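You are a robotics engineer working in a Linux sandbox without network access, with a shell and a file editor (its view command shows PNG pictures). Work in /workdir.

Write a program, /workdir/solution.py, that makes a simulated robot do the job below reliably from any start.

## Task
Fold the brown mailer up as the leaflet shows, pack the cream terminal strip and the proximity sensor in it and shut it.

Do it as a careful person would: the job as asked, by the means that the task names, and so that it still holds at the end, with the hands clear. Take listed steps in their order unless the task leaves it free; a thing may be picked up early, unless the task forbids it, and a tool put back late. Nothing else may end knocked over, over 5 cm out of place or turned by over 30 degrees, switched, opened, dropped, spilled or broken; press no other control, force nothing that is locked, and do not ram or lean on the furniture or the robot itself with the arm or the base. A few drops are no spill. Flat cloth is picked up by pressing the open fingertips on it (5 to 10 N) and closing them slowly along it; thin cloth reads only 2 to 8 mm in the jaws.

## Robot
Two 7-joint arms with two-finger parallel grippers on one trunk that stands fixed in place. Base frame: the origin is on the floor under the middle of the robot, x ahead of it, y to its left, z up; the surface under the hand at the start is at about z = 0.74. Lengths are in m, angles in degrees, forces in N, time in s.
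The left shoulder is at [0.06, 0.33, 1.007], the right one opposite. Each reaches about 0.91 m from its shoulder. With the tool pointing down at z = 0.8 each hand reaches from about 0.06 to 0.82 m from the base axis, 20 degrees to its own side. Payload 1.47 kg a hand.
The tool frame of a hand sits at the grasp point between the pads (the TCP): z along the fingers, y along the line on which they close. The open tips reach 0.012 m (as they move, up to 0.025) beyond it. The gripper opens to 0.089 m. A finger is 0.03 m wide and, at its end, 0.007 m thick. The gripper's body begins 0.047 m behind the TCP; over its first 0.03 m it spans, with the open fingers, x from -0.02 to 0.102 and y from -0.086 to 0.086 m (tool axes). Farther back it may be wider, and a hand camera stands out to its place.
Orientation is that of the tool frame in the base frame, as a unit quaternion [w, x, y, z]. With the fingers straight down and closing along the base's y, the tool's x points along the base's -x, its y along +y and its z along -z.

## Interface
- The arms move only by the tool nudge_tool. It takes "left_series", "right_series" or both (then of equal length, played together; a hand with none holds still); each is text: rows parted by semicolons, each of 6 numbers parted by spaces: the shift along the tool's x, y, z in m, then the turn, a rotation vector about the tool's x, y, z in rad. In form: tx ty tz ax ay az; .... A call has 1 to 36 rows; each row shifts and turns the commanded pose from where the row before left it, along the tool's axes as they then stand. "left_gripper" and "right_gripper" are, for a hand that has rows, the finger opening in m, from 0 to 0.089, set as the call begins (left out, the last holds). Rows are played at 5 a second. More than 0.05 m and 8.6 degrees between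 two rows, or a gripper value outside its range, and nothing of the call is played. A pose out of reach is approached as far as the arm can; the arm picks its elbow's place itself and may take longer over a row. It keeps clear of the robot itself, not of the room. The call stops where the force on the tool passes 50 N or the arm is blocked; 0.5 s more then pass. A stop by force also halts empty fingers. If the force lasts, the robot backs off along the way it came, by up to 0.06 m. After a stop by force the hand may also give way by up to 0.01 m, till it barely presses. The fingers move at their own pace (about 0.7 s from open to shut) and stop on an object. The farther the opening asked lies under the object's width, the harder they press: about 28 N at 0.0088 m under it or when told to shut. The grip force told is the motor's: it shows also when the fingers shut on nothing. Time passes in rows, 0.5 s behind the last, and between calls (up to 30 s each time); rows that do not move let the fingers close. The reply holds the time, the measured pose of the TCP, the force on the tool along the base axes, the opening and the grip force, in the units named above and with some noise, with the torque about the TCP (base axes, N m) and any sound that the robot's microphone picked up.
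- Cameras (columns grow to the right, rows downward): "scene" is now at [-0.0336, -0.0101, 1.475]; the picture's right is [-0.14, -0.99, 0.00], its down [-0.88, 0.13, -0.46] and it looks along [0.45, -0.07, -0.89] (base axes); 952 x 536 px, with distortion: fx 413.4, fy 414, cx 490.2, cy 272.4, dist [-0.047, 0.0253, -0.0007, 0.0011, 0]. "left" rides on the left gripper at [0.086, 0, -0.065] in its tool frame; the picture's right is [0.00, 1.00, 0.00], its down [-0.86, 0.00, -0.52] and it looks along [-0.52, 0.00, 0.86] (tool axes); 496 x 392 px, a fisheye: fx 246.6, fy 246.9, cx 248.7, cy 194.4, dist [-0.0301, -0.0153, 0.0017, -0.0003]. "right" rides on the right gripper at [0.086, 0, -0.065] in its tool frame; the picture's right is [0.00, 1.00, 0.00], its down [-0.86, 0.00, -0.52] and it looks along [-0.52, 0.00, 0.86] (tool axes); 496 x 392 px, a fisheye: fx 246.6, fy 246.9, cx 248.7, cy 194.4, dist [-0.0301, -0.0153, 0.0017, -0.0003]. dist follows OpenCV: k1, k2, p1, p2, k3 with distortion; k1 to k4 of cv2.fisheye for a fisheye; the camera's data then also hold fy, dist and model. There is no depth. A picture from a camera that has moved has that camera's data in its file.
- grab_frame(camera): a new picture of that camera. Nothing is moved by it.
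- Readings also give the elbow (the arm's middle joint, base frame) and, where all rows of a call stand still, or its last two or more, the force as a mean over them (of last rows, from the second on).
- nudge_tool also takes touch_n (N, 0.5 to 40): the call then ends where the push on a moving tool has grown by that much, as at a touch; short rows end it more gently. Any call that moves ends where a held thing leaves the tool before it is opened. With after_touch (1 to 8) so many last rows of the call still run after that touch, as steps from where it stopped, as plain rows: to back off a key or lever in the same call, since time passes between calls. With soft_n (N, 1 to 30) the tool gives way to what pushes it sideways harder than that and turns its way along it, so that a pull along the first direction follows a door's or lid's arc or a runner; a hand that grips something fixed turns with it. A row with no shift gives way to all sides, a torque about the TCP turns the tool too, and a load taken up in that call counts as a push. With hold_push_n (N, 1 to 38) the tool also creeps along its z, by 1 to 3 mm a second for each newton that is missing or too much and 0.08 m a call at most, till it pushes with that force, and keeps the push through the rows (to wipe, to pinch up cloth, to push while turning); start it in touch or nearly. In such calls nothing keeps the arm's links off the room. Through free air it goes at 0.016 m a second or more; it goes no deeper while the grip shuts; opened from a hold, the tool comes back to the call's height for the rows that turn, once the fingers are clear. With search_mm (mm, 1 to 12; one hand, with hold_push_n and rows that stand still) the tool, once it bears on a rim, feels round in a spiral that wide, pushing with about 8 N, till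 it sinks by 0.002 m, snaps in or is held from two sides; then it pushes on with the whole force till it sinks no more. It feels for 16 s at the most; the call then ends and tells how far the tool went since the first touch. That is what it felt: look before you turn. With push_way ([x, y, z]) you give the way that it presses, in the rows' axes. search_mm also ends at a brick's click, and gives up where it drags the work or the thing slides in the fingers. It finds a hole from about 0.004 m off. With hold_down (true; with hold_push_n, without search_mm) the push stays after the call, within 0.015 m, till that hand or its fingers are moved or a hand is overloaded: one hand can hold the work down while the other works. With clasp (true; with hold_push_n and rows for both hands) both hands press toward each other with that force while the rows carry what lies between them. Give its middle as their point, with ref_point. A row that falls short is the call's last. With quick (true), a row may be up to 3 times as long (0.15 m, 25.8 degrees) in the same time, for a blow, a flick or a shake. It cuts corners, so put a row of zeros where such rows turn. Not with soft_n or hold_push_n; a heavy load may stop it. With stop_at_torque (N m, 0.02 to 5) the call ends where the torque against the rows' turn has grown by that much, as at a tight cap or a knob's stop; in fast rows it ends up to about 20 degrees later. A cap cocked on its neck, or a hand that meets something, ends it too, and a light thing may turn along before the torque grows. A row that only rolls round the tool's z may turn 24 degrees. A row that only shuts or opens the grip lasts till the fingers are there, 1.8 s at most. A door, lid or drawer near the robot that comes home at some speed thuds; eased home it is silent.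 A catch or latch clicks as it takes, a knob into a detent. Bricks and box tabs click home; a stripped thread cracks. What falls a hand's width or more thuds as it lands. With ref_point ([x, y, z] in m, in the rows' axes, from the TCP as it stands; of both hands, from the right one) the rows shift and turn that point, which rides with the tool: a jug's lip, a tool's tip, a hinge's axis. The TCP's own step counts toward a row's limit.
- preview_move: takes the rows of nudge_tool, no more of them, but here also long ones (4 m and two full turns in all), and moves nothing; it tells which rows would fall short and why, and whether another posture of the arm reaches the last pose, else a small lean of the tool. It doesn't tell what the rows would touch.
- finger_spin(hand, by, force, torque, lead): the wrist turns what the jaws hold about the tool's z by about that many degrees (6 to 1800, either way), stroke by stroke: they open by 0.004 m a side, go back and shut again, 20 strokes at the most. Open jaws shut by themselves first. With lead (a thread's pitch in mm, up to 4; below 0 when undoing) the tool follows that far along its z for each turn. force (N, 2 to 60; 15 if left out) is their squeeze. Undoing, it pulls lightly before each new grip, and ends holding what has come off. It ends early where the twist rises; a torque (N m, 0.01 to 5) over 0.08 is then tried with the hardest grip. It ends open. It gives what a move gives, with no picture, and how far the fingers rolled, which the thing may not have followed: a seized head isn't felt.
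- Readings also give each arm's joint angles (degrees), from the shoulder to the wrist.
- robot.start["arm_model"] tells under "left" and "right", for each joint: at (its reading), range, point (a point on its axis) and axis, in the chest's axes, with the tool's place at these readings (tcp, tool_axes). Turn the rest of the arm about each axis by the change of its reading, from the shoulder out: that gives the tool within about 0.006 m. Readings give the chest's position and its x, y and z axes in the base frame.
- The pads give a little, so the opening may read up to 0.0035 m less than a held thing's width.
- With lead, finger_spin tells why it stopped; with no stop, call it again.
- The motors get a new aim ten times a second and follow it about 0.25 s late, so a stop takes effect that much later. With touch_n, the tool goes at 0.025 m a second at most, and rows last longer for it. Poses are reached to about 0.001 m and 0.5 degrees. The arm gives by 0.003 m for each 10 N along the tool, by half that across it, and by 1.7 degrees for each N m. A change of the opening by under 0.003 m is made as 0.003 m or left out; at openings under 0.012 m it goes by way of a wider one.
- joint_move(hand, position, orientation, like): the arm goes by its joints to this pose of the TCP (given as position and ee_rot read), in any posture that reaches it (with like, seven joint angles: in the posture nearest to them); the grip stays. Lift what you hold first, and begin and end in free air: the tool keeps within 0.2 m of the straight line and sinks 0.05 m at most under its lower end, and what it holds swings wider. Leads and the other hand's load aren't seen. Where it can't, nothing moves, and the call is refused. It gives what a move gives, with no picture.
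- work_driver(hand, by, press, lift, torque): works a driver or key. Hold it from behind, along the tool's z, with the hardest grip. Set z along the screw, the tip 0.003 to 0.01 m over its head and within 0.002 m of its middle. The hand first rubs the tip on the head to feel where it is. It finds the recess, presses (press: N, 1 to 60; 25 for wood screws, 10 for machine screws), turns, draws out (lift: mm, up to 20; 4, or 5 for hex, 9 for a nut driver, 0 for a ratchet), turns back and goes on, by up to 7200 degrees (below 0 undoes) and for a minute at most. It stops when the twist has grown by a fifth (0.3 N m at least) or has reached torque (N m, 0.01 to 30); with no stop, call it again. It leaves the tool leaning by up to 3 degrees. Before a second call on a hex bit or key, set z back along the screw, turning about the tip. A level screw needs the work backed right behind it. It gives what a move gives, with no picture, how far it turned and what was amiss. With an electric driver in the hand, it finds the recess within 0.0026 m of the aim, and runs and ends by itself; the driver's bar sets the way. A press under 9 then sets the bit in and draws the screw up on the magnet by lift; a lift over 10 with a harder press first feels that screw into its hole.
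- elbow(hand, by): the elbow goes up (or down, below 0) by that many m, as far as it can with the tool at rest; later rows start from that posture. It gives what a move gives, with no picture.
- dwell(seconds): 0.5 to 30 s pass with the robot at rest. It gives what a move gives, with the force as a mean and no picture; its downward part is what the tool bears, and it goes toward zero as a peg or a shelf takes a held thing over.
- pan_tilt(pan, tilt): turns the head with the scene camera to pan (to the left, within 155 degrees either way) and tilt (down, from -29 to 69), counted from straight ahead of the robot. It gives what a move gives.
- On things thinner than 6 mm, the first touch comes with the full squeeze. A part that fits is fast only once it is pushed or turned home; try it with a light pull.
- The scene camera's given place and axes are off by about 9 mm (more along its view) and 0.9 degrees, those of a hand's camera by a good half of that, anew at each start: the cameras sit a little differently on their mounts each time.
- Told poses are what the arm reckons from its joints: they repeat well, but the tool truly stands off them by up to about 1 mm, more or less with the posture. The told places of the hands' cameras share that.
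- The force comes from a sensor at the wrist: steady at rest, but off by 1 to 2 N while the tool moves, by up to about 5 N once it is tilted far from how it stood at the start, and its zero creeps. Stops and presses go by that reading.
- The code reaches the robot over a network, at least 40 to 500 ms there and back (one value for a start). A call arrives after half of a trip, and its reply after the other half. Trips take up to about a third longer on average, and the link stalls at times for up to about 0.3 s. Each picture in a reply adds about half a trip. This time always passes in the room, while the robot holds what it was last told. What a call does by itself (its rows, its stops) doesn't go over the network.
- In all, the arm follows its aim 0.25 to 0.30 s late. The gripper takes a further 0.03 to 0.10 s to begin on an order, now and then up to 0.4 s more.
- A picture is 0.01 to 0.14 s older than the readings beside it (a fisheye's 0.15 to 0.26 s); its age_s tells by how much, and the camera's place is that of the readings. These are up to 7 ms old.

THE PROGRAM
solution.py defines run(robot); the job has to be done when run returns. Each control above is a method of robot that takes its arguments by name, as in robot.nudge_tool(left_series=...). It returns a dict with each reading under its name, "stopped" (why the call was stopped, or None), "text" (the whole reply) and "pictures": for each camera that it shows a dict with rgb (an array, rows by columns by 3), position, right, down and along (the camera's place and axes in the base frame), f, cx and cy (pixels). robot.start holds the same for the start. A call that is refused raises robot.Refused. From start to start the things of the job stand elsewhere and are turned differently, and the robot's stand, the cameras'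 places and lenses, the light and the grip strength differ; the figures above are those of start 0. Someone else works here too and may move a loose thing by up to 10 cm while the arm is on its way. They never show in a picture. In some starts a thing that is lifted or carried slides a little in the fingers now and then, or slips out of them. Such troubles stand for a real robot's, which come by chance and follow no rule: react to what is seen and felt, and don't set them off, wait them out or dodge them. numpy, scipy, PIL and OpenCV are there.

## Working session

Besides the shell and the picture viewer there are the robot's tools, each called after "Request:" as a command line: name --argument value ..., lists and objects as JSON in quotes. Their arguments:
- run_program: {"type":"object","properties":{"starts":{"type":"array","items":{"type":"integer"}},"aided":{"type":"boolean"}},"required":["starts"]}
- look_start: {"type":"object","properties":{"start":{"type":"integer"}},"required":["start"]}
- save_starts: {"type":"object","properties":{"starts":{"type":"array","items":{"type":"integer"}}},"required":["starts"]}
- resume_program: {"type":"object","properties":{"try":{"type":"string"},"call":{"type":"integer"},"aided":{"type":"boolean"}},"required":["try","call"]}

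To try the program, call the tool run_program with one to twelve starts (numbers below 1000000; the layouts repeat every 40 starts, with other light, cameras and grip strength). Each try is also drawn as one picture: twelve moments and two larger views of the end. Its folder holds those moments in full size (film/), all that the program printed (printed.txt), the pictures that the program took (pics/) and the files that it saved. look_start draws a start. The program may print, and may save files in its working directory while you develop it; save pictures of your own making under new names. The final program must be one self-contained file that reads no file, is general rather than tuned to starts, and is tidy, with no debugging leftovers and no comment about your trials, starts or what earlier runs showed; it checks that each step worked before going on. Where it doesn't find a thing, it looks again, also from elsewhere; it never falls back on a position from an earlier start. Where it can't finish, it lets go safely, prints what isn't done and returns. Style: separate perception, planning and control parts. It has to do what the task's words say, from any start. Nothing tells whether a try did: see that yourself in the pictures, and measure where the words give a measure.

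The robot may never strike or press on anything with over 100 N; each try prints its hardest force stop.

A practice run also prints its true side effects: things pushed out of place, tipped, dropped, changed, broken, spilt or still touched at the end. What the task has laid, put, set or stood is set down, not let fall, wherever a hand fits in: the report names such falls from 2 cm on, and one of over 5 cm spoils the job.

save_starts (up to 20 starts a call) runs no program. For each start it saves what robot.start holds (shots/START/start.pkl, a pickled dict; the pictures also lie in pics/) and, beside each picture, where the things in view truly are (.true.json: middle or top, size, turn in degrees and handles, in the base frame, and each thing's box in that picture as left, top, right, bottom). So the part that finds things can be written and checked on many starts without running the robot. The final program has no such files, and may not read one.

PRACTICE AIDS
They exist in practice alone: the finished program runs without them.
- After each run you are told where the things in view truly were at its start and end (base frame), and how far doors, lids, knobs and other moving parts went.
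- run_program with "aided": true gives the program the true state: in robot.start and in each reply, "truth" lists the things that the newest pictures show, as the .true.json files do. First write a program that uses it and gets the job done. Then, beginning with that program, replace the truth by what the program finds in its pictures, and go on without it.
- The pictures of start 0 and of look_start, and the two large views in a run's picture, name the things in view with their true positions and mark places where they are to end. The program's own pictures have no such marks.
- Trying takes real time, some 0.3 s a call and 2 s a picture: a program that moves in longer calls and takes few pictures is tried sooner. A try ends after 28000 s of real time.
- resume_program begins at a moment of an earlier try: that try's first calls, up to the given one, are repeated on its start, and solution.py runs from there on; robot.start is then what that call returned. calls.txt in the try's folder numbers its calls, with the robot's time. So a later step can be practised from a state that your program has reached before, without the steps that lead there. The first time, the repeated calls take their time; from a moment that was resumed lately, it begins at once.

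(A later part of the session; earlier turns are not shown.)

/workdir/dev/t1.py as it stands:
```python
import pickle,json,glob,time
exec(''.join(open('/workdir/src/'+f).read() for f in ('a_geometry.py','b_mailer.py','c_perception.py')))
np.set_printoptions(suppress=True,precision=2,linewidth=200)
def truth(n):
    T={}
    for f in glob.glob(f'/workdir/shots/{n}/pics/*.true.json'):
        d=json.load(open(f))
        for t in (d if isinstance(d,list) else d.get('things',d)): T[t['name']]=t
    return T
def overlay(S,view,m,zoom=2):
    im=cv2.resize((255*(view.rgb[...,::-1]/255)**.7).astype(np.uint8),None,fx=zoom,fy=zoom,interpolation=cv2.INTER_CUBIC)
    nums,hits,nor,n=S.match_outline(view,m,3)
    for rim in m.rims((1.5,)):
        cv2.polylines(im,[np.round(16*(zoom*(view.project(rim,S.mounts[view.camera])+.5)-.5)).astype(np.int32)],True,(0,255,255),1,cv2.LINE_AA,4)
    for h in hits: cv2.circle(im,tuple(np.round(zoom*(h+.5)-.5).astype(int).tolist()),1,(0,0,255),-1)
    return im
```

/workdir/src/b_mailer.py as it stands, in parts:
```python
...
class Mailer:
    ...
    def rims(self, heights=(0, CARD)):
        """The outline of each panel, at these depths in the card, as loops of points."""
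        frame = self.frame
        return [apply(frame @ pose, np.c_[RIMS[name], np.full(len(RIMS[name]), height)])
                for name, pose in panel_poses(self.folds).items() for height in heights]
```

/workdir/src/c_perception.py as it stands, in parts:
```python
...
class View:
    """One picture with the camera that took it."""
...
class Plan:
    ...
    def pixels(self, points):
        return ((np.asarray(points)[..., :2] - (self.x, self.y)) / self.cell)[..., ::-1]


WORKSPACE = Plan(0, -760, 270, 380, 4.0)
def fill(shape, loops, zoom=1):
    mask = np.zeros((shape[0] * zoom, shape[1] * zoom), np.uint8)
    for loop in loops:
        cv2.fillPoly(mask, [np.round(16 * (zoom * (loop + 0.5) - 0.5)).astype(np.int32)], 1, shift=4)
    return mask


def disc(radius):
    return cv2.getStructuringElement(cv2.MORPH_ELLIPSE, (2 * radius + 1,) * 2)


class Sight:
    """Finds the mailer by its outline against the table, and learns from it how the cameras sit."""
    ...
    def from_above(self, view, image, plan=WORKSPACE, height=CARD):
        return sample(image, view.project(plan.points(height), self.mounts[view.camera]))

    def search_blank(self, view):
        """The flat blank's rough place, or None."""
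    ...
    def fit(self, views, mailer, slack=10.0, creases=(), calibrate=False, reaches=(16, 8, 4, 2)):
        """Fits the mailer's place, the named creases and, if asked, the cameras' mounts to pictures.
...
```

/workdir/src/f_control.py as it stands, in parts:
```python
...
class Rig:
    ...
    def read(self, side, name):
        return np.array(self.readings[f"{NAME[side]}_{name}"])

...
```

```bash
cd /workdir; ls runs/042_start0/pics | wc -l; cat > /tmp/a.py <<'E'
exec(open('/workdir/dev/t1.py').read())
ims=[]
for n in range(40):
    st=pickle.load(open(f'shots/{n}/start.pkl','rb'))
    S=Sight(); v=View('scene',st['pictures']['scene'])
    r,g,b=np.moveaxis(v.rgb,2,0); sm=v.rgb.sum(2)+12
    low=np.percentile(v.tint[sm>100],3)
    m=S.search_blank(v); m,_=S.fit([v],m)
    t=S.from_above(v,v.tint); gr=S.from_above(v,(g-r)/sm)
    ins=fill(t.shape,[WORKSPACE.pixels(x) for x in m.rims((0,))])
    ring=cv2.dilate(ins,disc(8))-cv2.dilate(ins,disc(3))
    print(n,'%.3f card %.3f table %.3f plate %.3f | gr %.3f %.3f'%(low,np.median(t[ins>0])-low,np.median(t[ring>0])-low,np.median(t[20:35,170:210])-low,np.median(gr[ring>0]),np.median(gr[20:35,170:210])),end='\n' if n%2 else '   ||  ')
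    if n<12: ims.append(cv2.applyColorMap(np.clip((t-low+.02)/.3*255,0,255).astype(np.uint8)[::-1,::-1],cv2.COLORMAP_TURBO))
cv2.imwrite('v/s.png',np.vstack([np.hstack(ims[i:i+4]) for i in range(0,12,4)]))
E
python3 /tmp/a.py
```

```text
22
0 -0.158 card 0.253 table 0.015 plate 0.090 | gr 0.073 0.022   ||  1 -0.137 card 0.247 table 0.010 plate 0.097 | gr 0.059 0.002
2 -0.128 card 0.245 table 0.008 plate 0.094 | gr 0.057 -0.000   ||  3 -0.108 card 0.246 table 0.012 plate 0.089 | gr 0.049 -0.006
4 -0.143 card 0.242 table 0.007 plate 0.087 | gr 0.065 0.013   ||  5 -0.111 card 0.246 table 0.008 plate 0.098 | gr 0.047 -0.012
6 -0.136 card 0.248 table 0.013 plate 0.098 | gr 0.054 -0.000   ||  7 -0.131 card 0.241 table 0.007 plate 0.092 | gr 0.061 0.007
8 -0.155 card 0.242 table 0.007 plate 0.094 | gr 0.069 0.015   ||  9 -0.125 card 0.240 table 0.006 plate 0.092 | gr 0.058 0.003
10 -0.139 card 0.247 table 0.011 plate 0.091 | gr 0.061 0.007   ||  11 -0.128 card 0.244 table 0.011 plate 0.087 | gr 0.052 -0.000
12 -0.090 card 0.240 table 0.005 plate 0.094 | gr 0.037 -0.022   ||  13 -0.168 card 0.238 table 0.004 plate 0.091 | gr 0.078 0.024
14 -0.135 card 0.243 table 0.008 plate 0.094 | gr 0.062 0.007   ||  15 -0.093 card 0.248 table 0.016 plate 0.092 | gr 0.042 -0.014
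16 -0.166 card 0.237 table 0.007 plate 0.084 | gr 0.081 0.032   ||  17 -0.127 card 0.242 table 0.009 plate 0.098 | gr 0.055 -0.002
18 -0.150 card 0.240 table 0.008 plate 0.088 | gr 0.077 0.024   ||  19 -0.121 card 0.242 table 0.007 plate 0.091 | gr 0.060 0.003
20 -0.149 card 0.241 table 0.005 plate 0.088 | gr 0.067 0.013   ||  21 -0.138 card 0.241 table 0.005 plate 0.091 | gr 0.063 0.006
22 -0.132 card 0.242 table 0.009 plate 0.091 | gr 0.061 0.007   ||  23 -0.126 card 0.245 table 0.010 plate 0.095 | gr 0.058 0.002
24 -0.162 card 0.241 table 0.008 plate 0.087 | gr 0.074 0.023   ||  25 -0.101 card 0.246 table 0.011 plate 0.093 | gr 0.045 -0.013
26 -0.091 card 0.243 table 0.008 plate 0.097 | gr 0.037 -0.023   ||  27 -0.114 card 0.242 table 0.011 plate 0.096 | gr 0.057 0.001
28 -0.156 card 0.246 table 0.011 plate 0.094 | gr 0.066 0.014   ||  29 -0.135 card 0.237 table 0.004 plate 0.092 | gr 0.069 0.012
30 -0.152 card 0.238 table 0.004 plate 0.094 | gr 0.067 0.012   ||  31 -0.127 card 0.244 table 0.008 plate 0.089 | gr 0.051 -0.002
32 -0.150 card 0.245 table 0.011 plate 0.101 | gr 0.070 0.014   ||  33 -0.147 card 0.242 table 0.006 plate 0.099 | gr 0.062 0.007
34 -0.108 card 0.242 table 0.008 plate 0.092 | gr 0.045 -0.012   ||  35 -0.165 card 0.248 table 0.013 plate 0.087 | gr 0.072 0.022
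36 -0.149 card 0.245 table 0.011 plate 0.093 | gr 0.063 0.010   ||  37 -0.136 card 0.245 table 0.008 plate 0.095 | gr 0.055 -0.002
38 -0.181 card 0.245 table 0.010 plate 0.093 | gr 0.077 0.026   ||  39 -0.136 card 0.247 table 0.014 plate 0.092 | gr 0.056 0.004
```

View /workdir/v/s.png

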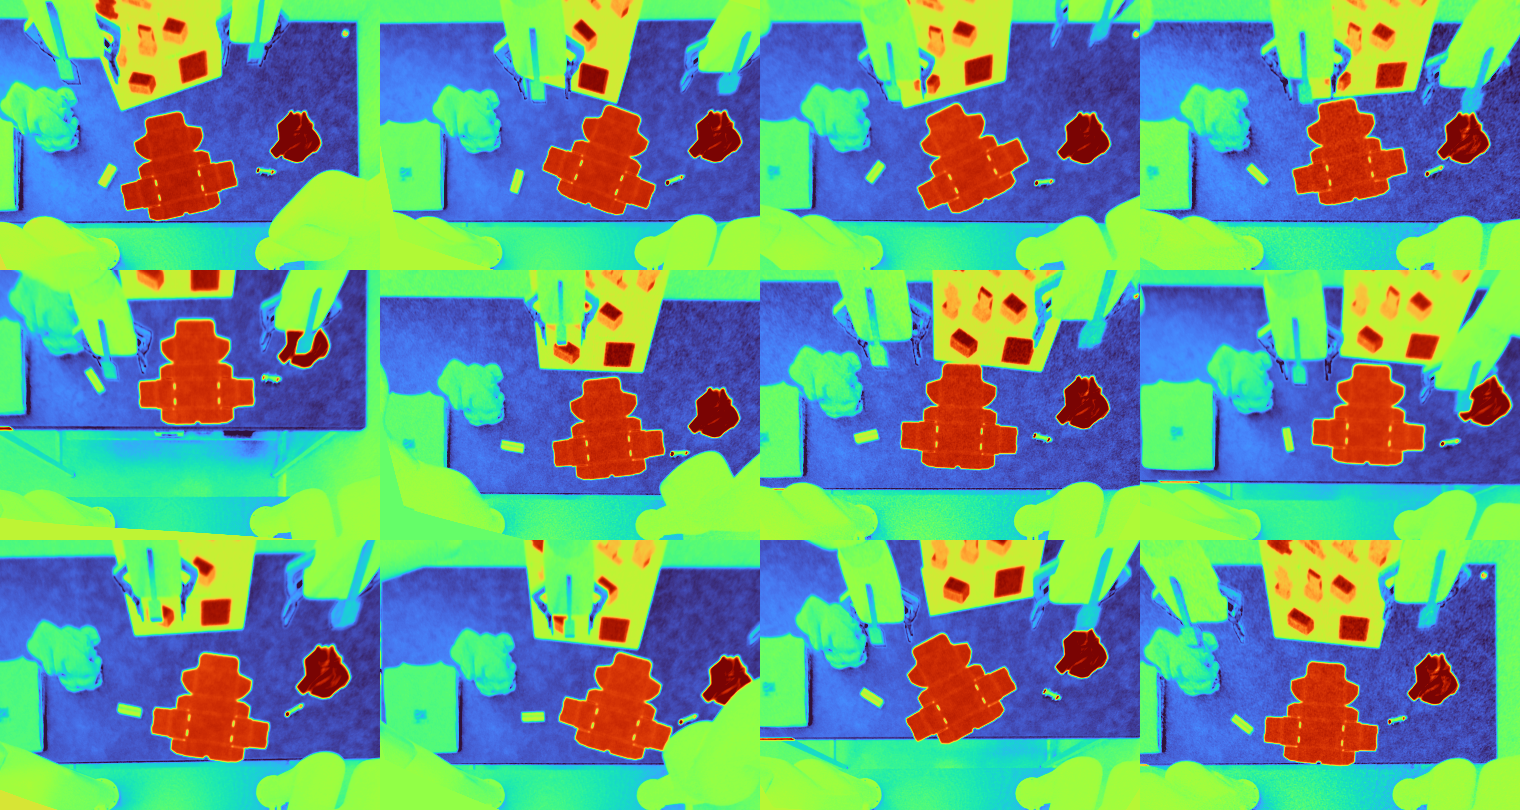

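```bash
cd /workdir; ls; ls src dev; wc -l src/*.py; cat dev/b.sh
```

```text
__pycache__
dev
pics
runs
shots
solution.py
src
start0
v
dev:
b.sh
cam.py
e.py
geo.py
k1.py
lib0.py
lib1.py
lib2.py
mk.sh
s1.py
s2.py
s3.py
s4.py
s5.py
survey.py
t1.py
t2.py
t3.py

src:
a_geometry.py
b_mailer.py
c_perception.py
d_ways.py
e_postures.py
f_control.py
  102 src/a_geometry.py
   77 src/b_mailer.py
  178 src/c_perception.py
  258 src/d_ways.py
  118 src/e_postures.py
  108 src/f_control.py
  841 total
#!/bin/bash
cd /workdir; cat src/[a-f]_*.py "$@" > solution.py; python3 -m py_compile solution.py
```

```bash
cd /workdir; cat src/a_geometry.py src/b_mailer.py
```

```text
"""Folds a die-cut mailer, packs two parts in it and shuts it, with two arms.

Lengths are in mm and angles in degrees; a pose is a 4 x 4 matrix. The mailer's frame lies on the
table under the middle of its floor, x toward the lid, y to the left. A side is +1 (left) or -1 (right).
"""
import re
from dataclasses import dataclass, field, replace

import cv2
import numpy as np
from scipy.optimize import least_squares
from scipy.spatial.transform import Rotation

LEFT, RIGHT = 1, -1
NAME = {LEFT: "left", RIGHT: "right"}
TABLE_Z = 740.0


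class Failed(Exception):
    """A step did not work and cannot be put right."""


# ======================================================================================
# Geometry
# ======================================================================================

def cos_sin(angle):
    return np.cos(np.radians(angle)), np.sin(np.radians(angle))


def turn(axis, angle):
    x, y, z = axis
    cross = np.array([[0, -z, y], [z, 0, -x], [-y, x, 0]], float)
    c, s = cos_sin(angle)
    return np.eye(3) + s * cross + (1 - c) * cross @ cross


def rx(angle):
    return turn((1, 0, 0), angle)


def ry(angle):
    return turn((0, 1, 0), angle)


def rz(angle):
    return turn((0, 0, 1), angle)


def rotvec(rotation):
    return Rotation.from_matrix(rotation).as_rotvec()


def pose_of(position=(0, 0, 0), rotation=np.eye(3)):
    pose = np.eye(4)
    pose[:3, :3], pose[:3, 3] = rotation, position
    return pose


def about(point, rotation):
    """The motion that turns space about a point."""
    return pose_of(point - rotation @ point, rotation)


def shifted(pose, shift):
    return pose_of(shift) @ pose


def apply(pose, points):
    return np.asarray(points, float) @ pose[:3, :3].T + pose[:3, 3]


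def gap(a, b):
    """Distance and angle between two poses."""
    return np.linalg.norm(b[:3, 3] - a[:3, 3]), np.degrees(np.linalg.norm(rotvec(a[:3, :3].T @ b[:3, :3])))


def blend(a, b, share):
    rotation = Rotation.from_rotvec(share * rotvec(a[:3, :3].T @ b[:3, :3])).as_matrix()
    return pose_of(a[:3, 3] + share * (b[:3, 3] - a[:3, 3]), a[:3, :3] @ rotation)


def densify(start, poses, step, angle_step):
    """The way from start through the poses, in steps no longer than those given."""
    way = []
    for pose in poses:
        distance, angle = gap(start, pose)
        count = max(1, int(np.ceil(max(distance / step, angle / angle_step) - 1e-6)))
        way += [blend(start, pose, (i + 1) / count) for i in range(count)]
        start = pose
    return way


def span(first, last, step):
    """Even steps from just after first up to last."""
    return np.linspace(first, last, max(1, int(np.ceil(abs(last - first) / step))) + 1)[1:]


def resample(polygon, step):
    corners = np.asarray(polygon, float)
    return np.vstack([a + np.outer(span(0, 1, step / np.linalg.norm(b - a)), b - a)
                      for a, b in zip(corners, np.roll(corners, -1, axis=0))])


# ======================================================================================
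# The mailer
# ======================================================================================

CARD = 3.0
HALF_DEPTH, HALF_WIDTH = 56.5, 93.3
BACK_HEIGHT, SIDE_HEIGHT = 62.8, 67.0
EAR_Y, WING_Y = 90.0, 82.0
FRONT_EDGE, TUCK_CREASE, TUCK_EDGE = 117.4, 229.0, 284.7


def cutting_plan():
    """Each panel of the flat blank: its parent, a point and the axis of its crease, its outline."""
    def mirrored(half):
        return half + [(x, -y) for x, y in reversed(half)]

    lid_x = HALF_DEPTH + BACK_HEIGHT
    front = [(-HALF_DEPTH, EAR_Y), (-FRONT_EDGE, EAR_Y), (-FRONT_EDGE, 10), (-FRONT_EDGE + 7, 7), (-FRONT_EDGE + 10, 1)]
    tuck = [(TUCK_CREASE, 76.7), (262, 76.7), (273, 73.5), (281, 65), (TUCK_EDGE, 53)]
    ear = [(59.5, EAR_Y), (59.5, 141), (100.5, 141), (113.8, 117.3), (116.2, EAR_Y)]
    wing = [(122, WING_Y), (124, 90), (128, 99), (135.5, 109), (148, 120.5), (168, 134.7), (202.5, 134.7), (220.5, WING_Y)]
    inner = [(52.5, 163.2), (49.3, 222.7), (39, 222.7), (37, 226), (21, 226), (19, 222.7)]
    plan = {
        "floor": (None, None, None, mirrored([(-HALF_DEPTH, HALF_WIDTH), (HALF_DEPTH, HALF_WIDTH)])),
        "front": ("floor", (-HALF_DEPTH, 0), (0, 1), mirrored(front)),
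        "back": ("floor", (HALF_DEPTH, 0), (0, -1), mirrored([(HALF_DEPTH, EAR_Y), (lid_x, EAR_Y)])),
        "lid": ("back", (lid_x, 0), (0, -1), mirrored([(lid_x, WING_Y), (TUCK_CREASE, WING_Y)])),
        "tuck": ("lid", (TUCK_CREASE, 0), (0, -1), mirrored(tuck)),
    }
    for side, name in NAME.items():
        for part, parent, outline in (
                ("front ear", "front", [(-x, y) for x, y in ear]),
                ("back ear", "back", ear),
                ("wing", "lid", wing),
                ("outer", "floor", [(-56.3, HALF_WIDTH), (-56.3, 156.3), (56.3, 156.3), (56.3, HALF_WIDTH)]),
                ("top", name + " outer", [(-53, 156.3), (-53, 163.2), (53, 163.2), (53, 156.3)]),
                ("inner", name + " top", inner + [(-x, y) for x, y in reversed(inner)])):
            crease = (0, side * outline[0][1])
            plan[f"{name} {part}"] = (parent, crease, (side, 0), [(x, side * y) for x, y in outline])
    return plan


PANELS = cutting_plan()
RIMS = {name: resample(panel[3], 5.0) for name, panel in PANELS.items()}


def panel_poses(folds):
    """Where each panel of the flat blank gets to, in the mailer's frame, with the creases so bent."""
    poses = {"floor": np.eye(4)}
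    for name, (parent, point, axis, _) in PANELS.items():
        if parent:
            poses[name] = poses[parent] @ about(np.array([*point, CARD / 2]), turn((*axis, 0), folds.get(name, 0)))
    return poses


@dataclass(frozen=True)
class Mailer:
    """Where the mailer lies and how far each of its creases is bent."""
    x: float
    y: float
    yaw: float
    folds: dict = field(default_factory=dict)

    @property
    def frame(self):
        return pose_of((self.x, self.y, TABLE_Z), rz(self.yaw))

    def folded(self, folds):
        return replace(self, folds={**self.folds, **folds})

    def rims(self, heights=(0, CARD)):
        """The outline of each panel, at these depths in the card, as loops of points."""
        frame = self.frame
        return [apply(frame @ pose, np.c_[RIMS[name], np.full(len(RIMS[name]), height)])
                for name, pose in panel_poses(self.folds).items() for height in heights]
```

```bash
cd /workdir; cat src/c_perception.py src/d_ways.py
```

```text
# ======================================================================================
# Perception
# ======================================================================================

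CARD_TINT, TABLE_TINT = 0.05, -0.06
MOUNT_ERROR = {"scene": (6.0, 0.6), "left": (3.5, 0.35), "right": (3.5, 0.35)}


class View:
    """One picture with the camera that took it."""

    def __init__(self, camera, picture):
        self.camera = camera
        self.lens = {key: picture[key] for key in ("f", "fy", "cx", "cy", "dist", "model")}
        self.told = pose_of(1000 * np.asarray(picture["position"]),
                            np.column_stack([picture["right"], picture["down"], picture["along"]]))
        self.rgb = cv2.GaussianBlur(np.asarray(picture["rgb"], np.float32), (0, 0), 0.7)
        self.warmth = self.rgb[..., 0] - self.rgb[..., 2]
        self.tint = self.warmth / (self.rgb.sum(axis=2) + 12)

    def place(self, mount):
        """The camera's pose once the error of its mount (shift, turn) is put right."""
        return self.told @ pose_of(mount[:3], Rotation.from_rotvec(np.radians(mount[3:6])).as_matrix())

    def project(self, points, mount):
        """Pixels of points; those outside the lens's field go far off the picture."""
        pose, k = self.place(mount), self.lens["dist"]
        x, y, z = np.moveaxis((points - pose[:3, 3]) @ pose[:3, :3], -1, 0)
        radius = np.hypot(x, y) + 1e-9
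        angle = np.arctan2(radius, z)
        if self.lens["model"] == "fisheye":
            a2 = np.minimum(angle, 1.4) ** 2
            scale = angle * (1 + a2 * (k[0] + a2 * (k[1] + a2 * (k[2] + a2 * k[3])))) / radius
            u, v = x * scale, y * scale
        else:
            a, b = np.array([x, y]) * np.tan(np.minimum(angle, 1.1)) / radius
            r2 = a * a + b * b
            scale = 1 + r2 * (k[0] + r2 * (k[1] + r2 * k[4]))
            u = a * scale + 2 * k[2] * a * b + k[3] * (r2 + 2 * a * a)
            v = b * scale + k[2] * (r2 + 2 * b * b) + 2 * k[3] * a * b
        return np.stack([u * self.lens["f"] + self.lens["cx"], v * self.lens["fy"] + self.lens["cy"]], axis=-1)


def sample(image, pixels):
    """An image's values at a two-dimensional array of pixels, zero off the image."""
    return cv2.remap(image, pixels.astype(np.float32), None, cv2.INTER_LINEAR)


@dataclass(frozen=True)
class Plan:
    """A level grid over the table, to see pictures from above."""
    x: float
    y: float
    rows: int
    columns: int
    cell: float

    def points(self, height):
        rows, columns = np.mgrid[:self.rows, :self.columns]
        return np.dstack([*self.place(rows, columns), np.full(rows.shape, TABLE_Z + height)])

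    def place(self, row, column):
        return self.x + row * self.cell, self.y + column * self.cell

    def pixels(self, points):
        return ((np.asarray(points)[..., :2] - (self.x, self.y)) / self.cell)[..., ::-1]


WORKSPACE = Plan(0, -760, 270, 380, 4.0)


def fill(shape, loops, zoom=1):
    mask = np.zeros((shape[0] * zoom, shape[1] * zoom), np.uint8)
    for loop in loops:
        cv2.fillPoly(mask, [np.round(16 * (zoom * (loop + 0.5) - 0.5)).astype(np.int32)], 1, shift=4)
    return mask


def disc(radius):
    return cv2.getStructuringElement(cv2.MORPH_ELLIPSE, (2 * radius + 1,) * 2)


class Sight:
    """Finds the mailer by its outline against the table, and learns from it how the cameras sit."""

    def __init__(self):
        self.mounts = {camera: np.zeros(7) for camera in MOUNT_ERROR}

    def from_above(self, view, image, plan=WORKSPACE, height=CARD):
        return sample(image, view.project(plan.points(height), self.mounts[view.camera]))

    def search_blank(self, view):
        """The flat blank's rough place, or None."""
        tint = self.from_above(view, view.tint)
        evidence = (tint > CARD_TINT).astype(np.float32) - (tint < TABLE_TINT)
        half = 80
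        evidence = cv2.copyMakeBorder(evidence, half, half, half, half, cv2.BORDER_CONSTANT)
        patch = Plan(-half * WORKSPACE.cell, -half * WORKSPACE.cell, 2 * half + 1, 2 * half + 1, WORKSPACE.cell)
        best = (0.5, None)
        for yaw in range(-75, 76, 3):
            inside = fill((patch.rows, patch.columns), [patch.pixels(rim) for rim in Mailer(0, 0, yaw).rims((0,))])
            template = 2.0 * inside - cv2.dilate(inside, disc(5))
            match = cv2.matchTemplate(evidence, template.astype(np.float32), cv2.TM_CCORR) / abs(template).sum()
            _, score, _, (column, row) = cv2.minMaxLoc(match)
            if score > best[0]:
                best = (score, Mailer(*WORKSPACE.place(row, column), yaw))
        return best[1]

    def match_outline(self, view, mailer, reach):
        """Pairs points of the mailer's outline with the nearest step from card to table in a picture.

        Gives the points' numbers, the pixels found, the outward normals and how many points were sought.
        """
        loops = [view.project(rim, self.mounts[view.camera]) for rim in mailer.rims()]
        zoom = 3
        mask = cv2.morphologyEx(fill(view.tint.shape, loops, zoom), cv2.MORPH_CLOSE, disc(2 * zoom)).astype(np.float32)
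        pixels = np.vstack(loops)
        along = np.vstack([np.roll(loop, -1, axis=0) - np.roll(loop, 1, axis=0) for loop in loops])
        normals = along[:, ::-1] * (1, -1) / (np.linalg.norm(along, axis=1, keepdims=True) + 1e-9)

        def beside(offsets):
            return pixels[:, None] + normals[:, None] * np.asarray(offsets)[:, None]

        covered = sample(mask, zoom * (beside([-4, -2, -0.6, 0.6, 2, 4]) + 0.5) - 0.5) > 0.5
        outward = covered[:, 1:3].all(axis=1) & ~covered[:, 3:].any(axis=1)
        inward = covered[:, 3:5].all(axis=1) & ~covered[:, :3].any(axis=1)
        in_picture = ((pixels > 4) & (pixels < np.array(view.tint.shape[::-1]) - 5)).all(axis=1)
        normals[inward] *= -1
        numbers = np.flatnonzero((outward | inward) & in_picture)
        pixels, normals = pixels[numbers], normals[numbers]
        if not len(numbers):
            return numbers, pixels, normals, 0

        offsets = np.arange(-reach - 3, reach + 3.1, 0.5)
        tint, warmth = sample(view.tint, beside(offsets)), sample(view.warmth, beside(offsets))
        before, after = slice(0, -11), slice(11, None)
        middle = (warmth[:, before] + warmth[:, after]) / 2
        first, second = warmth[:, 5:-6] - middle, warmth[:, 6:-5] - middle
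        steps = (tint[:, before] > CARD_TINT) & (tint[:, after] < TABLE_TINT) & (first >= 0) & (second < 0)
        places = offsets[5:-6] + 0.5 * first / np.maximum(first - second, 1e-6)
        nearest = np.where(steps, abs(places), np.inf).argmin(axis=1)
        rows = np.arange(len(numbers))
        found = steps[rows, nearest]
        hits = pixels + normals * places[rows, nearest][:, None]
        return numbers[found], hits[found], normals[found], len(numbers)

    def fit(self, views, mailer, slack=10.0, creases=(), calibrate=False, reaches=(16, 8, 4, 2)):
        """Fits the mailer's place, the named creases and, if asked, the cameras' mounts to pictures.

        Gives the mailer and, for each picture, the share of its outline that lies where it is seen.
        """
        cameras = sorted({view.camera for view in views}) if calibrate else []
        prior = np.r_[mailer.x, mailer.y, mailer.yaw, [mailer.folds.get(name, 0) for name in creases], np.zeros(7 * len(cameras))]
        spread = np.concatenate([[slack, slack, slack / 2], np.full(len(creases), 10.0)]
                                + [np.r_[np.repeat(MOUNT_ERROR[camera], 3), 0.5] for camera in cameras])

        def unpack(values):
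            mounts = dict(zip(cameras, values[3 + len(creases):].reshape(-1, 7)))
            return Mailer(*values[:3], {**mailer.folds, **dict(zip(creases, values[3:]))}), {**self.mounts, **mounts}

        def misses(values, matches):
            guess, mounts = unpack(values)
            points = np.vstack(guess.rims())
            return [((view.project(points[numbers], mounts[view.camera]) - hits) * normals).sum(axis=1) + mounts[view.camera][6]
                    for view, (numbers, hits, normals, _) in zip(views, matches)]

        values = prior.copy()
        for reach in reaches:
            matches = [self.match_outline(view, unpack(values)[0], reach) for view in views]
            for _ in range(3):
                weights = 0.5 / np.sqrt(1 + (np.concatenate(misses(values, matches)) / (reach / 4)) ** 2)
                values = least_squares(lambda v: np.r_[weights * np.concatenate(misses(v, matches)), (v - prior) / spread],
                                       values, method="lm", x_scale=spread, max_nfev=2 * len(values) + 4).x
            self.mounts = unpack(values)[1]
        shares = [np.sum(abs(miss) < 1.5) / max(match[3], 1) for miss, match in zip(misses(values, matches), matches)]
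        return unpack(values)[0], shares


# ======================================================================================
# Planning: the ways of the tool, in the mailer's frame
#
# A way is a dict of legs, each a list of poses, in the order in which they are travelled.
# ======================================================================================

NEAR, OUTWARD, FAR, INWARD = 0, -90, 180, 90
NEAR_JAW = np.array([-1, 0, 0])
FINGER_END = np.array([(x, y, z) for x in (-15, 15) for y, z in ((0, 0), (4, 0), (7, -4))], float)
BACK_CREASE = np.array([HALF_DEPTH, 0, CARD / 2])
UPRIGHT = {"front": 90, "back": 90}
OVERBEND = 140


def aim(side, camera, lean=0.0, pitch=0.0):
    """Fingers down with the camera on the named side; the wrist leans outward and pitches toward the lid."""
    return rx(-side * lean) @ ry(pitch) @ rz(side * camera) @ np.diag([-1.0, 1.0, -1.0])


def finger_length(opening):
    """How far the fingertips, which swing on links, reach beyond the TCP."""
    return 24.5 + np.sqrt(55 ** 2 - (opening / 2 - 9) ** 2) - np.sqrt(55 ** 2 - 9 ** 2)


def tips_at(point, rotation, opening=0.0, jaw=(0, 0, 0)):
    """The pose with the middle between the fingertips at a point, or else the tip that lies toward jaw."""
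    offset = (0, np.sign(rotation[:, 1] @ jaw) * opening / 2, finger_length(opening))
    return pose_of(np.asarray(point) - rotation @ offset, rotation)


def pushing(panel, spot, folds, rotation, opening=0.0):
    """The pose in which the shut fingers, or the near one of the open, touch a spot on a panel's outside."""
    pose = panel_poses(folds)[panel]
    signs = [np.sign(rotation[:, 1] @ NEAR_JAW)] if opening else [-1, 1]
    corners = np.vstack([FINGER_END * (1, sign, 1) for sign in signs])
    sunk = (corners @ rotation.T @ pose[:3, 2]).max()
    return tips_at(apply(pose, (*spot, -sunk)), rotation, opening, NEAR_JAW)


def pinching(panel, spot, folds, rotation):
    """The pose that pinches a spot; the rotation is the tool's for the panel standing upright."""
    pose = panel_poses(folds)[panel]
    return tips_at(apply(pose, (*spot, CARD / 2)), pose[:3, :3] @ ry(90 * np.sign(spot[0])) @ rotation)


def way_to_press(point, rotation):
    """Down with shut fingers on a point."""
    pose = tips_at(point, rotation)
    pose = shifted(pose, (0, 0, abs(rotation[2, :2]) @ (15, 4)))
    return {"approach": [shifted(pose, (0, 0, 60)), shifted(pose, (0, 0, 12))], "touch": [shifted(pose, (0, 0, -6))]}


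def ways_to_hold_back_wall(side):
    return [way_to_press((98, side * 8, CARD), aim(side, FAR, lean, pitch)) for pitch, lean in ((16, 25), (10, 25), (6, 35))]


def ways_to_hold_outer_wall(side):
    return [way_to_press((0, side * 143, CARD), aim(side, OUTWARD, 30))]


def ways_to_hold_wall_top(side):
    return [way_to_press((-32, side * 87.5, SIDE_HEIGHT), aim(side, FAR, 45))]


LIFT_OPENING, SCOOP_OPENING = 40, 70
LIFT_ANGLES = (0, 10, 24, 38, 52)
LIFT_RETURN, RAISED = 36, 88


def front_edge(tilt):
    """The middle of the front wall's free edge when the floor is tilted up about the back crease."""
    return apply(about(BACK_CREASE, ry(tilt)), (-FRONT_EDGE, 0, CARD / 2))


def front_pinch(side, camera, tilt, wall, lean=15):
    """The pinch on the front wall, which stands at the angle wall while the floor is tilted."""
    pose = pinching("front", (-HALF_DEPTH - 31, side * 27), {"front": wall - tilt}, aim(side, camera, lean))
    return about(BACK_CREASE, ry(tilt)) @ pose


def ways_to_lift(side):
    """Lifts the front edge by friction, gets a pad behind it, pinches the wall and rocks the floor down."""
    def way(camera):
        def pad(x, z):
            return tips_at((x, side * 27, z), aim(side, camera, pitch=-5), LIFT_OPENING, NEAR_JAW)

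        def rub(tilt):
            return shifted(pad(-FRONT_EDGE, 0.3), front_edge(tilt) - front_edge(0))

        def scoop(tilt):
            rotation = aim(side, camera, pitch=-15)
            point = front_edge(tilt) + (-2, side * 27, 0) + (12 + tilt / 4.5) * rotation[:, 2]
            return tips_at(point, rotation, SCOOP_OPENING, NEAR_JAW)

        legs = {"approach": [pad(-108, 60), pad(-108, 12)], "touch": [pad(-108, -3)],
                "seat": [pad(-108, 8), pad(-125, 8), pad(-125, 0.3), pad(-FRONT_EDGE - 1, 0.3)]}
        for low, high in zip(LIFT_ANGLES, LIFT_ANGLES[1:]):
            legs[f"lift {high}"] = [rub(tilt) for tilt in np.linspace(low, high, 11)[1:]]
        behind = shifted(scoop(10), (-14, 0, 0))
        return {**legs,
                "lower": [rub(tilt) for tilt in span(LIFT_ANGLES[-1], LIFT_RETURN, 2)],
                "free": [shifted(rub(LIFT_RETURN), (-45, 0, 5))],
                "scoop": [shifted(behind, (0, 0, 80)), behind] + [scoop(tilt) for tilt in span(7, 74, 3)],
                "pinch": [front_pinch(side, camera, RAISED, RAISED, 0)],
                "rock": [front_pinch(side, camera, tilt, RAISED, (RAISED - tilt) * 15 / (RAISED - 45)) for tilt in span(RAISED, 45, 3)],
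                "lay": [front_pinch(side, camera, tilt, RAISED) for tilt in span(45, 0, 3)]}

    return [way(OUTWARD), way(INWARD)]


def way_to_drag(side, camera, start):
    """Drags the pinched mailer here from the pose start and overbends its front wall."""
    grip, raised = front_pinch(side, camera, 0, RAISED), pose_of((0, 0, 3))
    return {"drag": [raised @ start @ grip, raised @ grip, grip],
            "bend": [front_pinch(side, camera, 0, wall) for wall in span(RAISED, OVERBEND, 4)],
            "ease": [front_pinch(side, camera, 0, wall) for wall in span(OVERBEND, 82, 4)],
            "leave": [shifted(front_pinch(side, camera, 0, 82), (-8, 0, 60))]}


def ways_to_bend_back_wall(side, rest):
    """Hooks behind the tuck's edge, brings the lid upright, slides down behind it and overbends the wall."""
    def way(camera, lean):
        def hook(angle):
            edge = BACK_CREASE + ry(-angle) @ (TUCK_EDGE - HALF_DEPTH, side * 35, 0)
            return tips_at(edge + (13, 0, -26), ry(max(0, angle - 70) / 2) @ aim(side, camera, lean))

        def push(angle, radius, pitch):
            return pushing("back", (HALF_DEPTH + radius, side * 10), {"back": angle}, ry(pitch) @ aim(side, camera, lean))

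        first = hook(rest - 7)
        return {"approach": [shifted(first, (-40, side * 140, 70)), shifted(first, (0, side * 110, 15)), first],
                "raise": [hook(angle) for angle in span(rest - 7, 100, 3)] + [push(105, 180, 15), push(106, 52, 15)],
                "bend": [push(angle, 52, 15 - (angle - 106) / 2) for angle in span(106, OVERBEND, 3)],
                "ease": [push(angle, 52, 15 - (angle - 106) / 2) for angle in span(OVERBEND, 106, 4)]
                + [push(106, 190, 15)] + [shifted(hook(angle), (0, 0, -8)) for angle in span(106, 70, 4)],
                "leave": [shifted(hook(70), (5, 0, 60))]}

    return [way(camera, lean) for lean in (20, 35) for camera in (OUTWARD, INWARD)]


def ways_to_pinch_front(side, wall):
    def pinch(angle, radius):
        return pinching("front", (-HALF_DEPTH - radius, side * 27), {"front": angle}, aim(side, OUTWARD, 20))

    return [{"approach": [pinch(wall, 110), pinch(wall, 30)], "set": [pinch(89.5, 29.5)], "leave": [pinch(87, 110)]}]


def ways_to_pinch_tuck(side, wall):
    def pinch(angle, radius):
        return pinching("back", (HALF_DEPTH + radius, side * 40), {"back": angle}, aim(side, OUTWARD, 20))

    return [{"approach": [pinch(wall, 262), pinch(wall, 195)],
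             "set": [pinch(angle, 195) for angle in span(wall, 91, 2)] + [pinch(91, 193.5)],
             "leave": [pinch(88, 262)]}]


def ways_to_fold_ears(side, folds):
    def way(camera):
        legs = {}
        for wall, end in (("back", 1), ("front", -1)):
            ear = f"{NAME[side]} {wall} ear"
            swing = (15 if end > 0 else 0) if camera == NEAR else (0 if end > 0 else -12)
            rotation = rz(side * swing) @ aim(side, camera, 55)

            def push(angle):
                return pushing(ear, (end * (HALF_DEPTH + 26), side * (EAR_Y + 30)), {**folds, ear: angle}, rotation)

            outside = (0, side * 55, 22)
            legs[f"bend {wall}"] = [shifted(push(-20), outside)] + [push(angle) for angle in span(-26, 148, 6)]
            legs[f"ease {wall}"] = [push(angle) for angle in span(148, 70, 8)] + [shifted(push(70), outside)]
        return legs

    return [way(NEAR), way(FAR)]


def rolled(side, pose, angle):
    """A hand's pose once it has tipped the mailer, about the crease on its own side, by an angle."""
    return shifted(about(np.array([0, side * 95.0, CARD / 2]), rx(-side * angle)) @ pose, (0, 0, min(angle / 4, 1.5)))


ROLL_IN = ((60, 41, 52, 18), (55, 44, 46, 15), (49, 48, 40, 12), (42, 54, 33, 9), (35, 61, 27.5, 6),
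           (29, 67, 24, 3), (23, 72.5, 23.5, 0), (17, 78.5, 24.5, 0), (4, 87.8, 26.5, 0))


def ways_to_roll_in(side):
    """Raises a side wall from below, rolls its inner wall in between the jaws and presses it home."""
    def way(camera, x, pitch):
        def tip(y, z, lean, opening=0):
            rotation = aim(side, camera, lean, pitch)
            return tips_at((x, side * y, z), rotation, opening, (0, -side, 0))

        def top(z):
            return shifted(tip(89.8, z, 0), (-x - 15, 0, -15 * cos_sin(pitch)[1]))

        return {"approach": [tip(255, 100, 55), tip(255, 48, 55)],
                "under": [tip(196, 44, 55), tip(192, 52, 55)],
                "raise": [tip(172, 77, 55), tip(140, 98, 50)],
                "over": [tip(y, z, lean, 60) for y, z, lean in ((142, 98, 50), (97, 110, 42), (68, 104, 34), (50, 88, 27), (42, 68, 20))],
                "roll": [tip(y, z, lean, opening) for opening, y, z, lean in ROLL_IN],
                "clear": [tip(89.8, 88, 0), top(80)], "press": [top(58)], "leave": [top(110)]}

    return [way(NEAR, -5, -10), way(FAR, -20, -20)]


WING_OPENING = 56
WING_SQUEEZE = ((36, 50), (20, 52), (3, 55))


def ways_to_fold_wing(side):
    """Sweeps a wing round with the near finger and squeezes it against the lid."""
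    rotation, wing = aim(side, INWARD, 78), f"{NAME[side]} wing"

    def push(angle):
        return pushing(wing, (178, side * (WING_Y + 40)), {**UPRIGHT, wing: angle}, rotation, WING_OPENING)

    def jaws(x, y, opening):
        return tips_at((x, side * y, 123 + (y - 48) / 5), rotation, opening)

    return [{"bend": [shifted(push(-20), (0, side * 45, 10))] + [push(angle) for angle in span(-25, 135, 5)],
             "squeeze": [jaws(x, 48, opening) for opening, x in WING_SQUEEZE],
             "leave": [jaws(50, 50, 24), jaws(50, 110, 24), jaws(55, 160, 24)]}]


def ways_to_fold_tuck(side):
    def pinch(angle, y=50):
        return pinching("tuck", (TUCK_CREASE + 44, side * y), {**UPRIGHT, "tuck": angle}, aim(side, OUTWARD, 86))

    return [{"approach": [pinch(0, 130), pinch(0)], "set": [shifted(pinch(0), (0, 0, -1))],
             "bend": [pinch(angle) for angle in span(0, 122, 4)],
             "ease": [pinch(angle) for angle in span(122, 74, 4)], "leave": [pinch(74, 140)]}]


STRADDLE_OPENING, TUCKED_IN = 50, 69


def ways_to_lower_lid(side):
    """Straddles the corner of lid and tuck, bends the tuck in and lowers the lid till the tuck is inside."""
    def push(lid, tuck, pitch, radius=43):
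        return pushing("tuck", (TUCK_CREASE + radius, side * 25), {**UPRIGHT, "lid": lid, "tuck": tuck},
                       aim(side, OUTWARD, pitch=pitch), STRADDLE_OPENING)

    last = push(TUCKED_IN, 114, 25 - 0.9 * TUCKED_IN, 38)
    return [{"approach": [shifted(push(0, 55, 10), (0, 0, 50)), push(0, 55, 10)],
             "bend": [push(0, tuck, 10 + 0.6 * max(0, tuck - 90)) for tuck in span(55, 114, 4)],
             "lower": [push(lid, 114, 25 - 0.9 * lid, 43 - max(0, lid - 64)) for lid in span(0, TUCKED_IN, 2.5)],
             "free": [shifted(last, (-8, 0, 4))], "leave": [shifted(last, (-48, side * 20, 75))]}]


def way_to_press_lid(side):
    def push(lid):
        rotation = ry(90 - lid) @ aim(side, FAR, 30)
        return pushing("lid", (TUCK_CREASE - 15, side * 50), {**UPRIGHT, "lid": lid}, rotation)

    return {"approach": [tips_at((-32, side * 115, 105), aim(side, FAR, 45)),
                         tips_at((-30, side * 110, 135), aim(side, FAR, 30)), push(54)],
            "touch": [push(72)], "press": [push(lid) for lid in span(72, 90, 2)], "leave": [shifted(push(90), (0, 0, 50))]}
```

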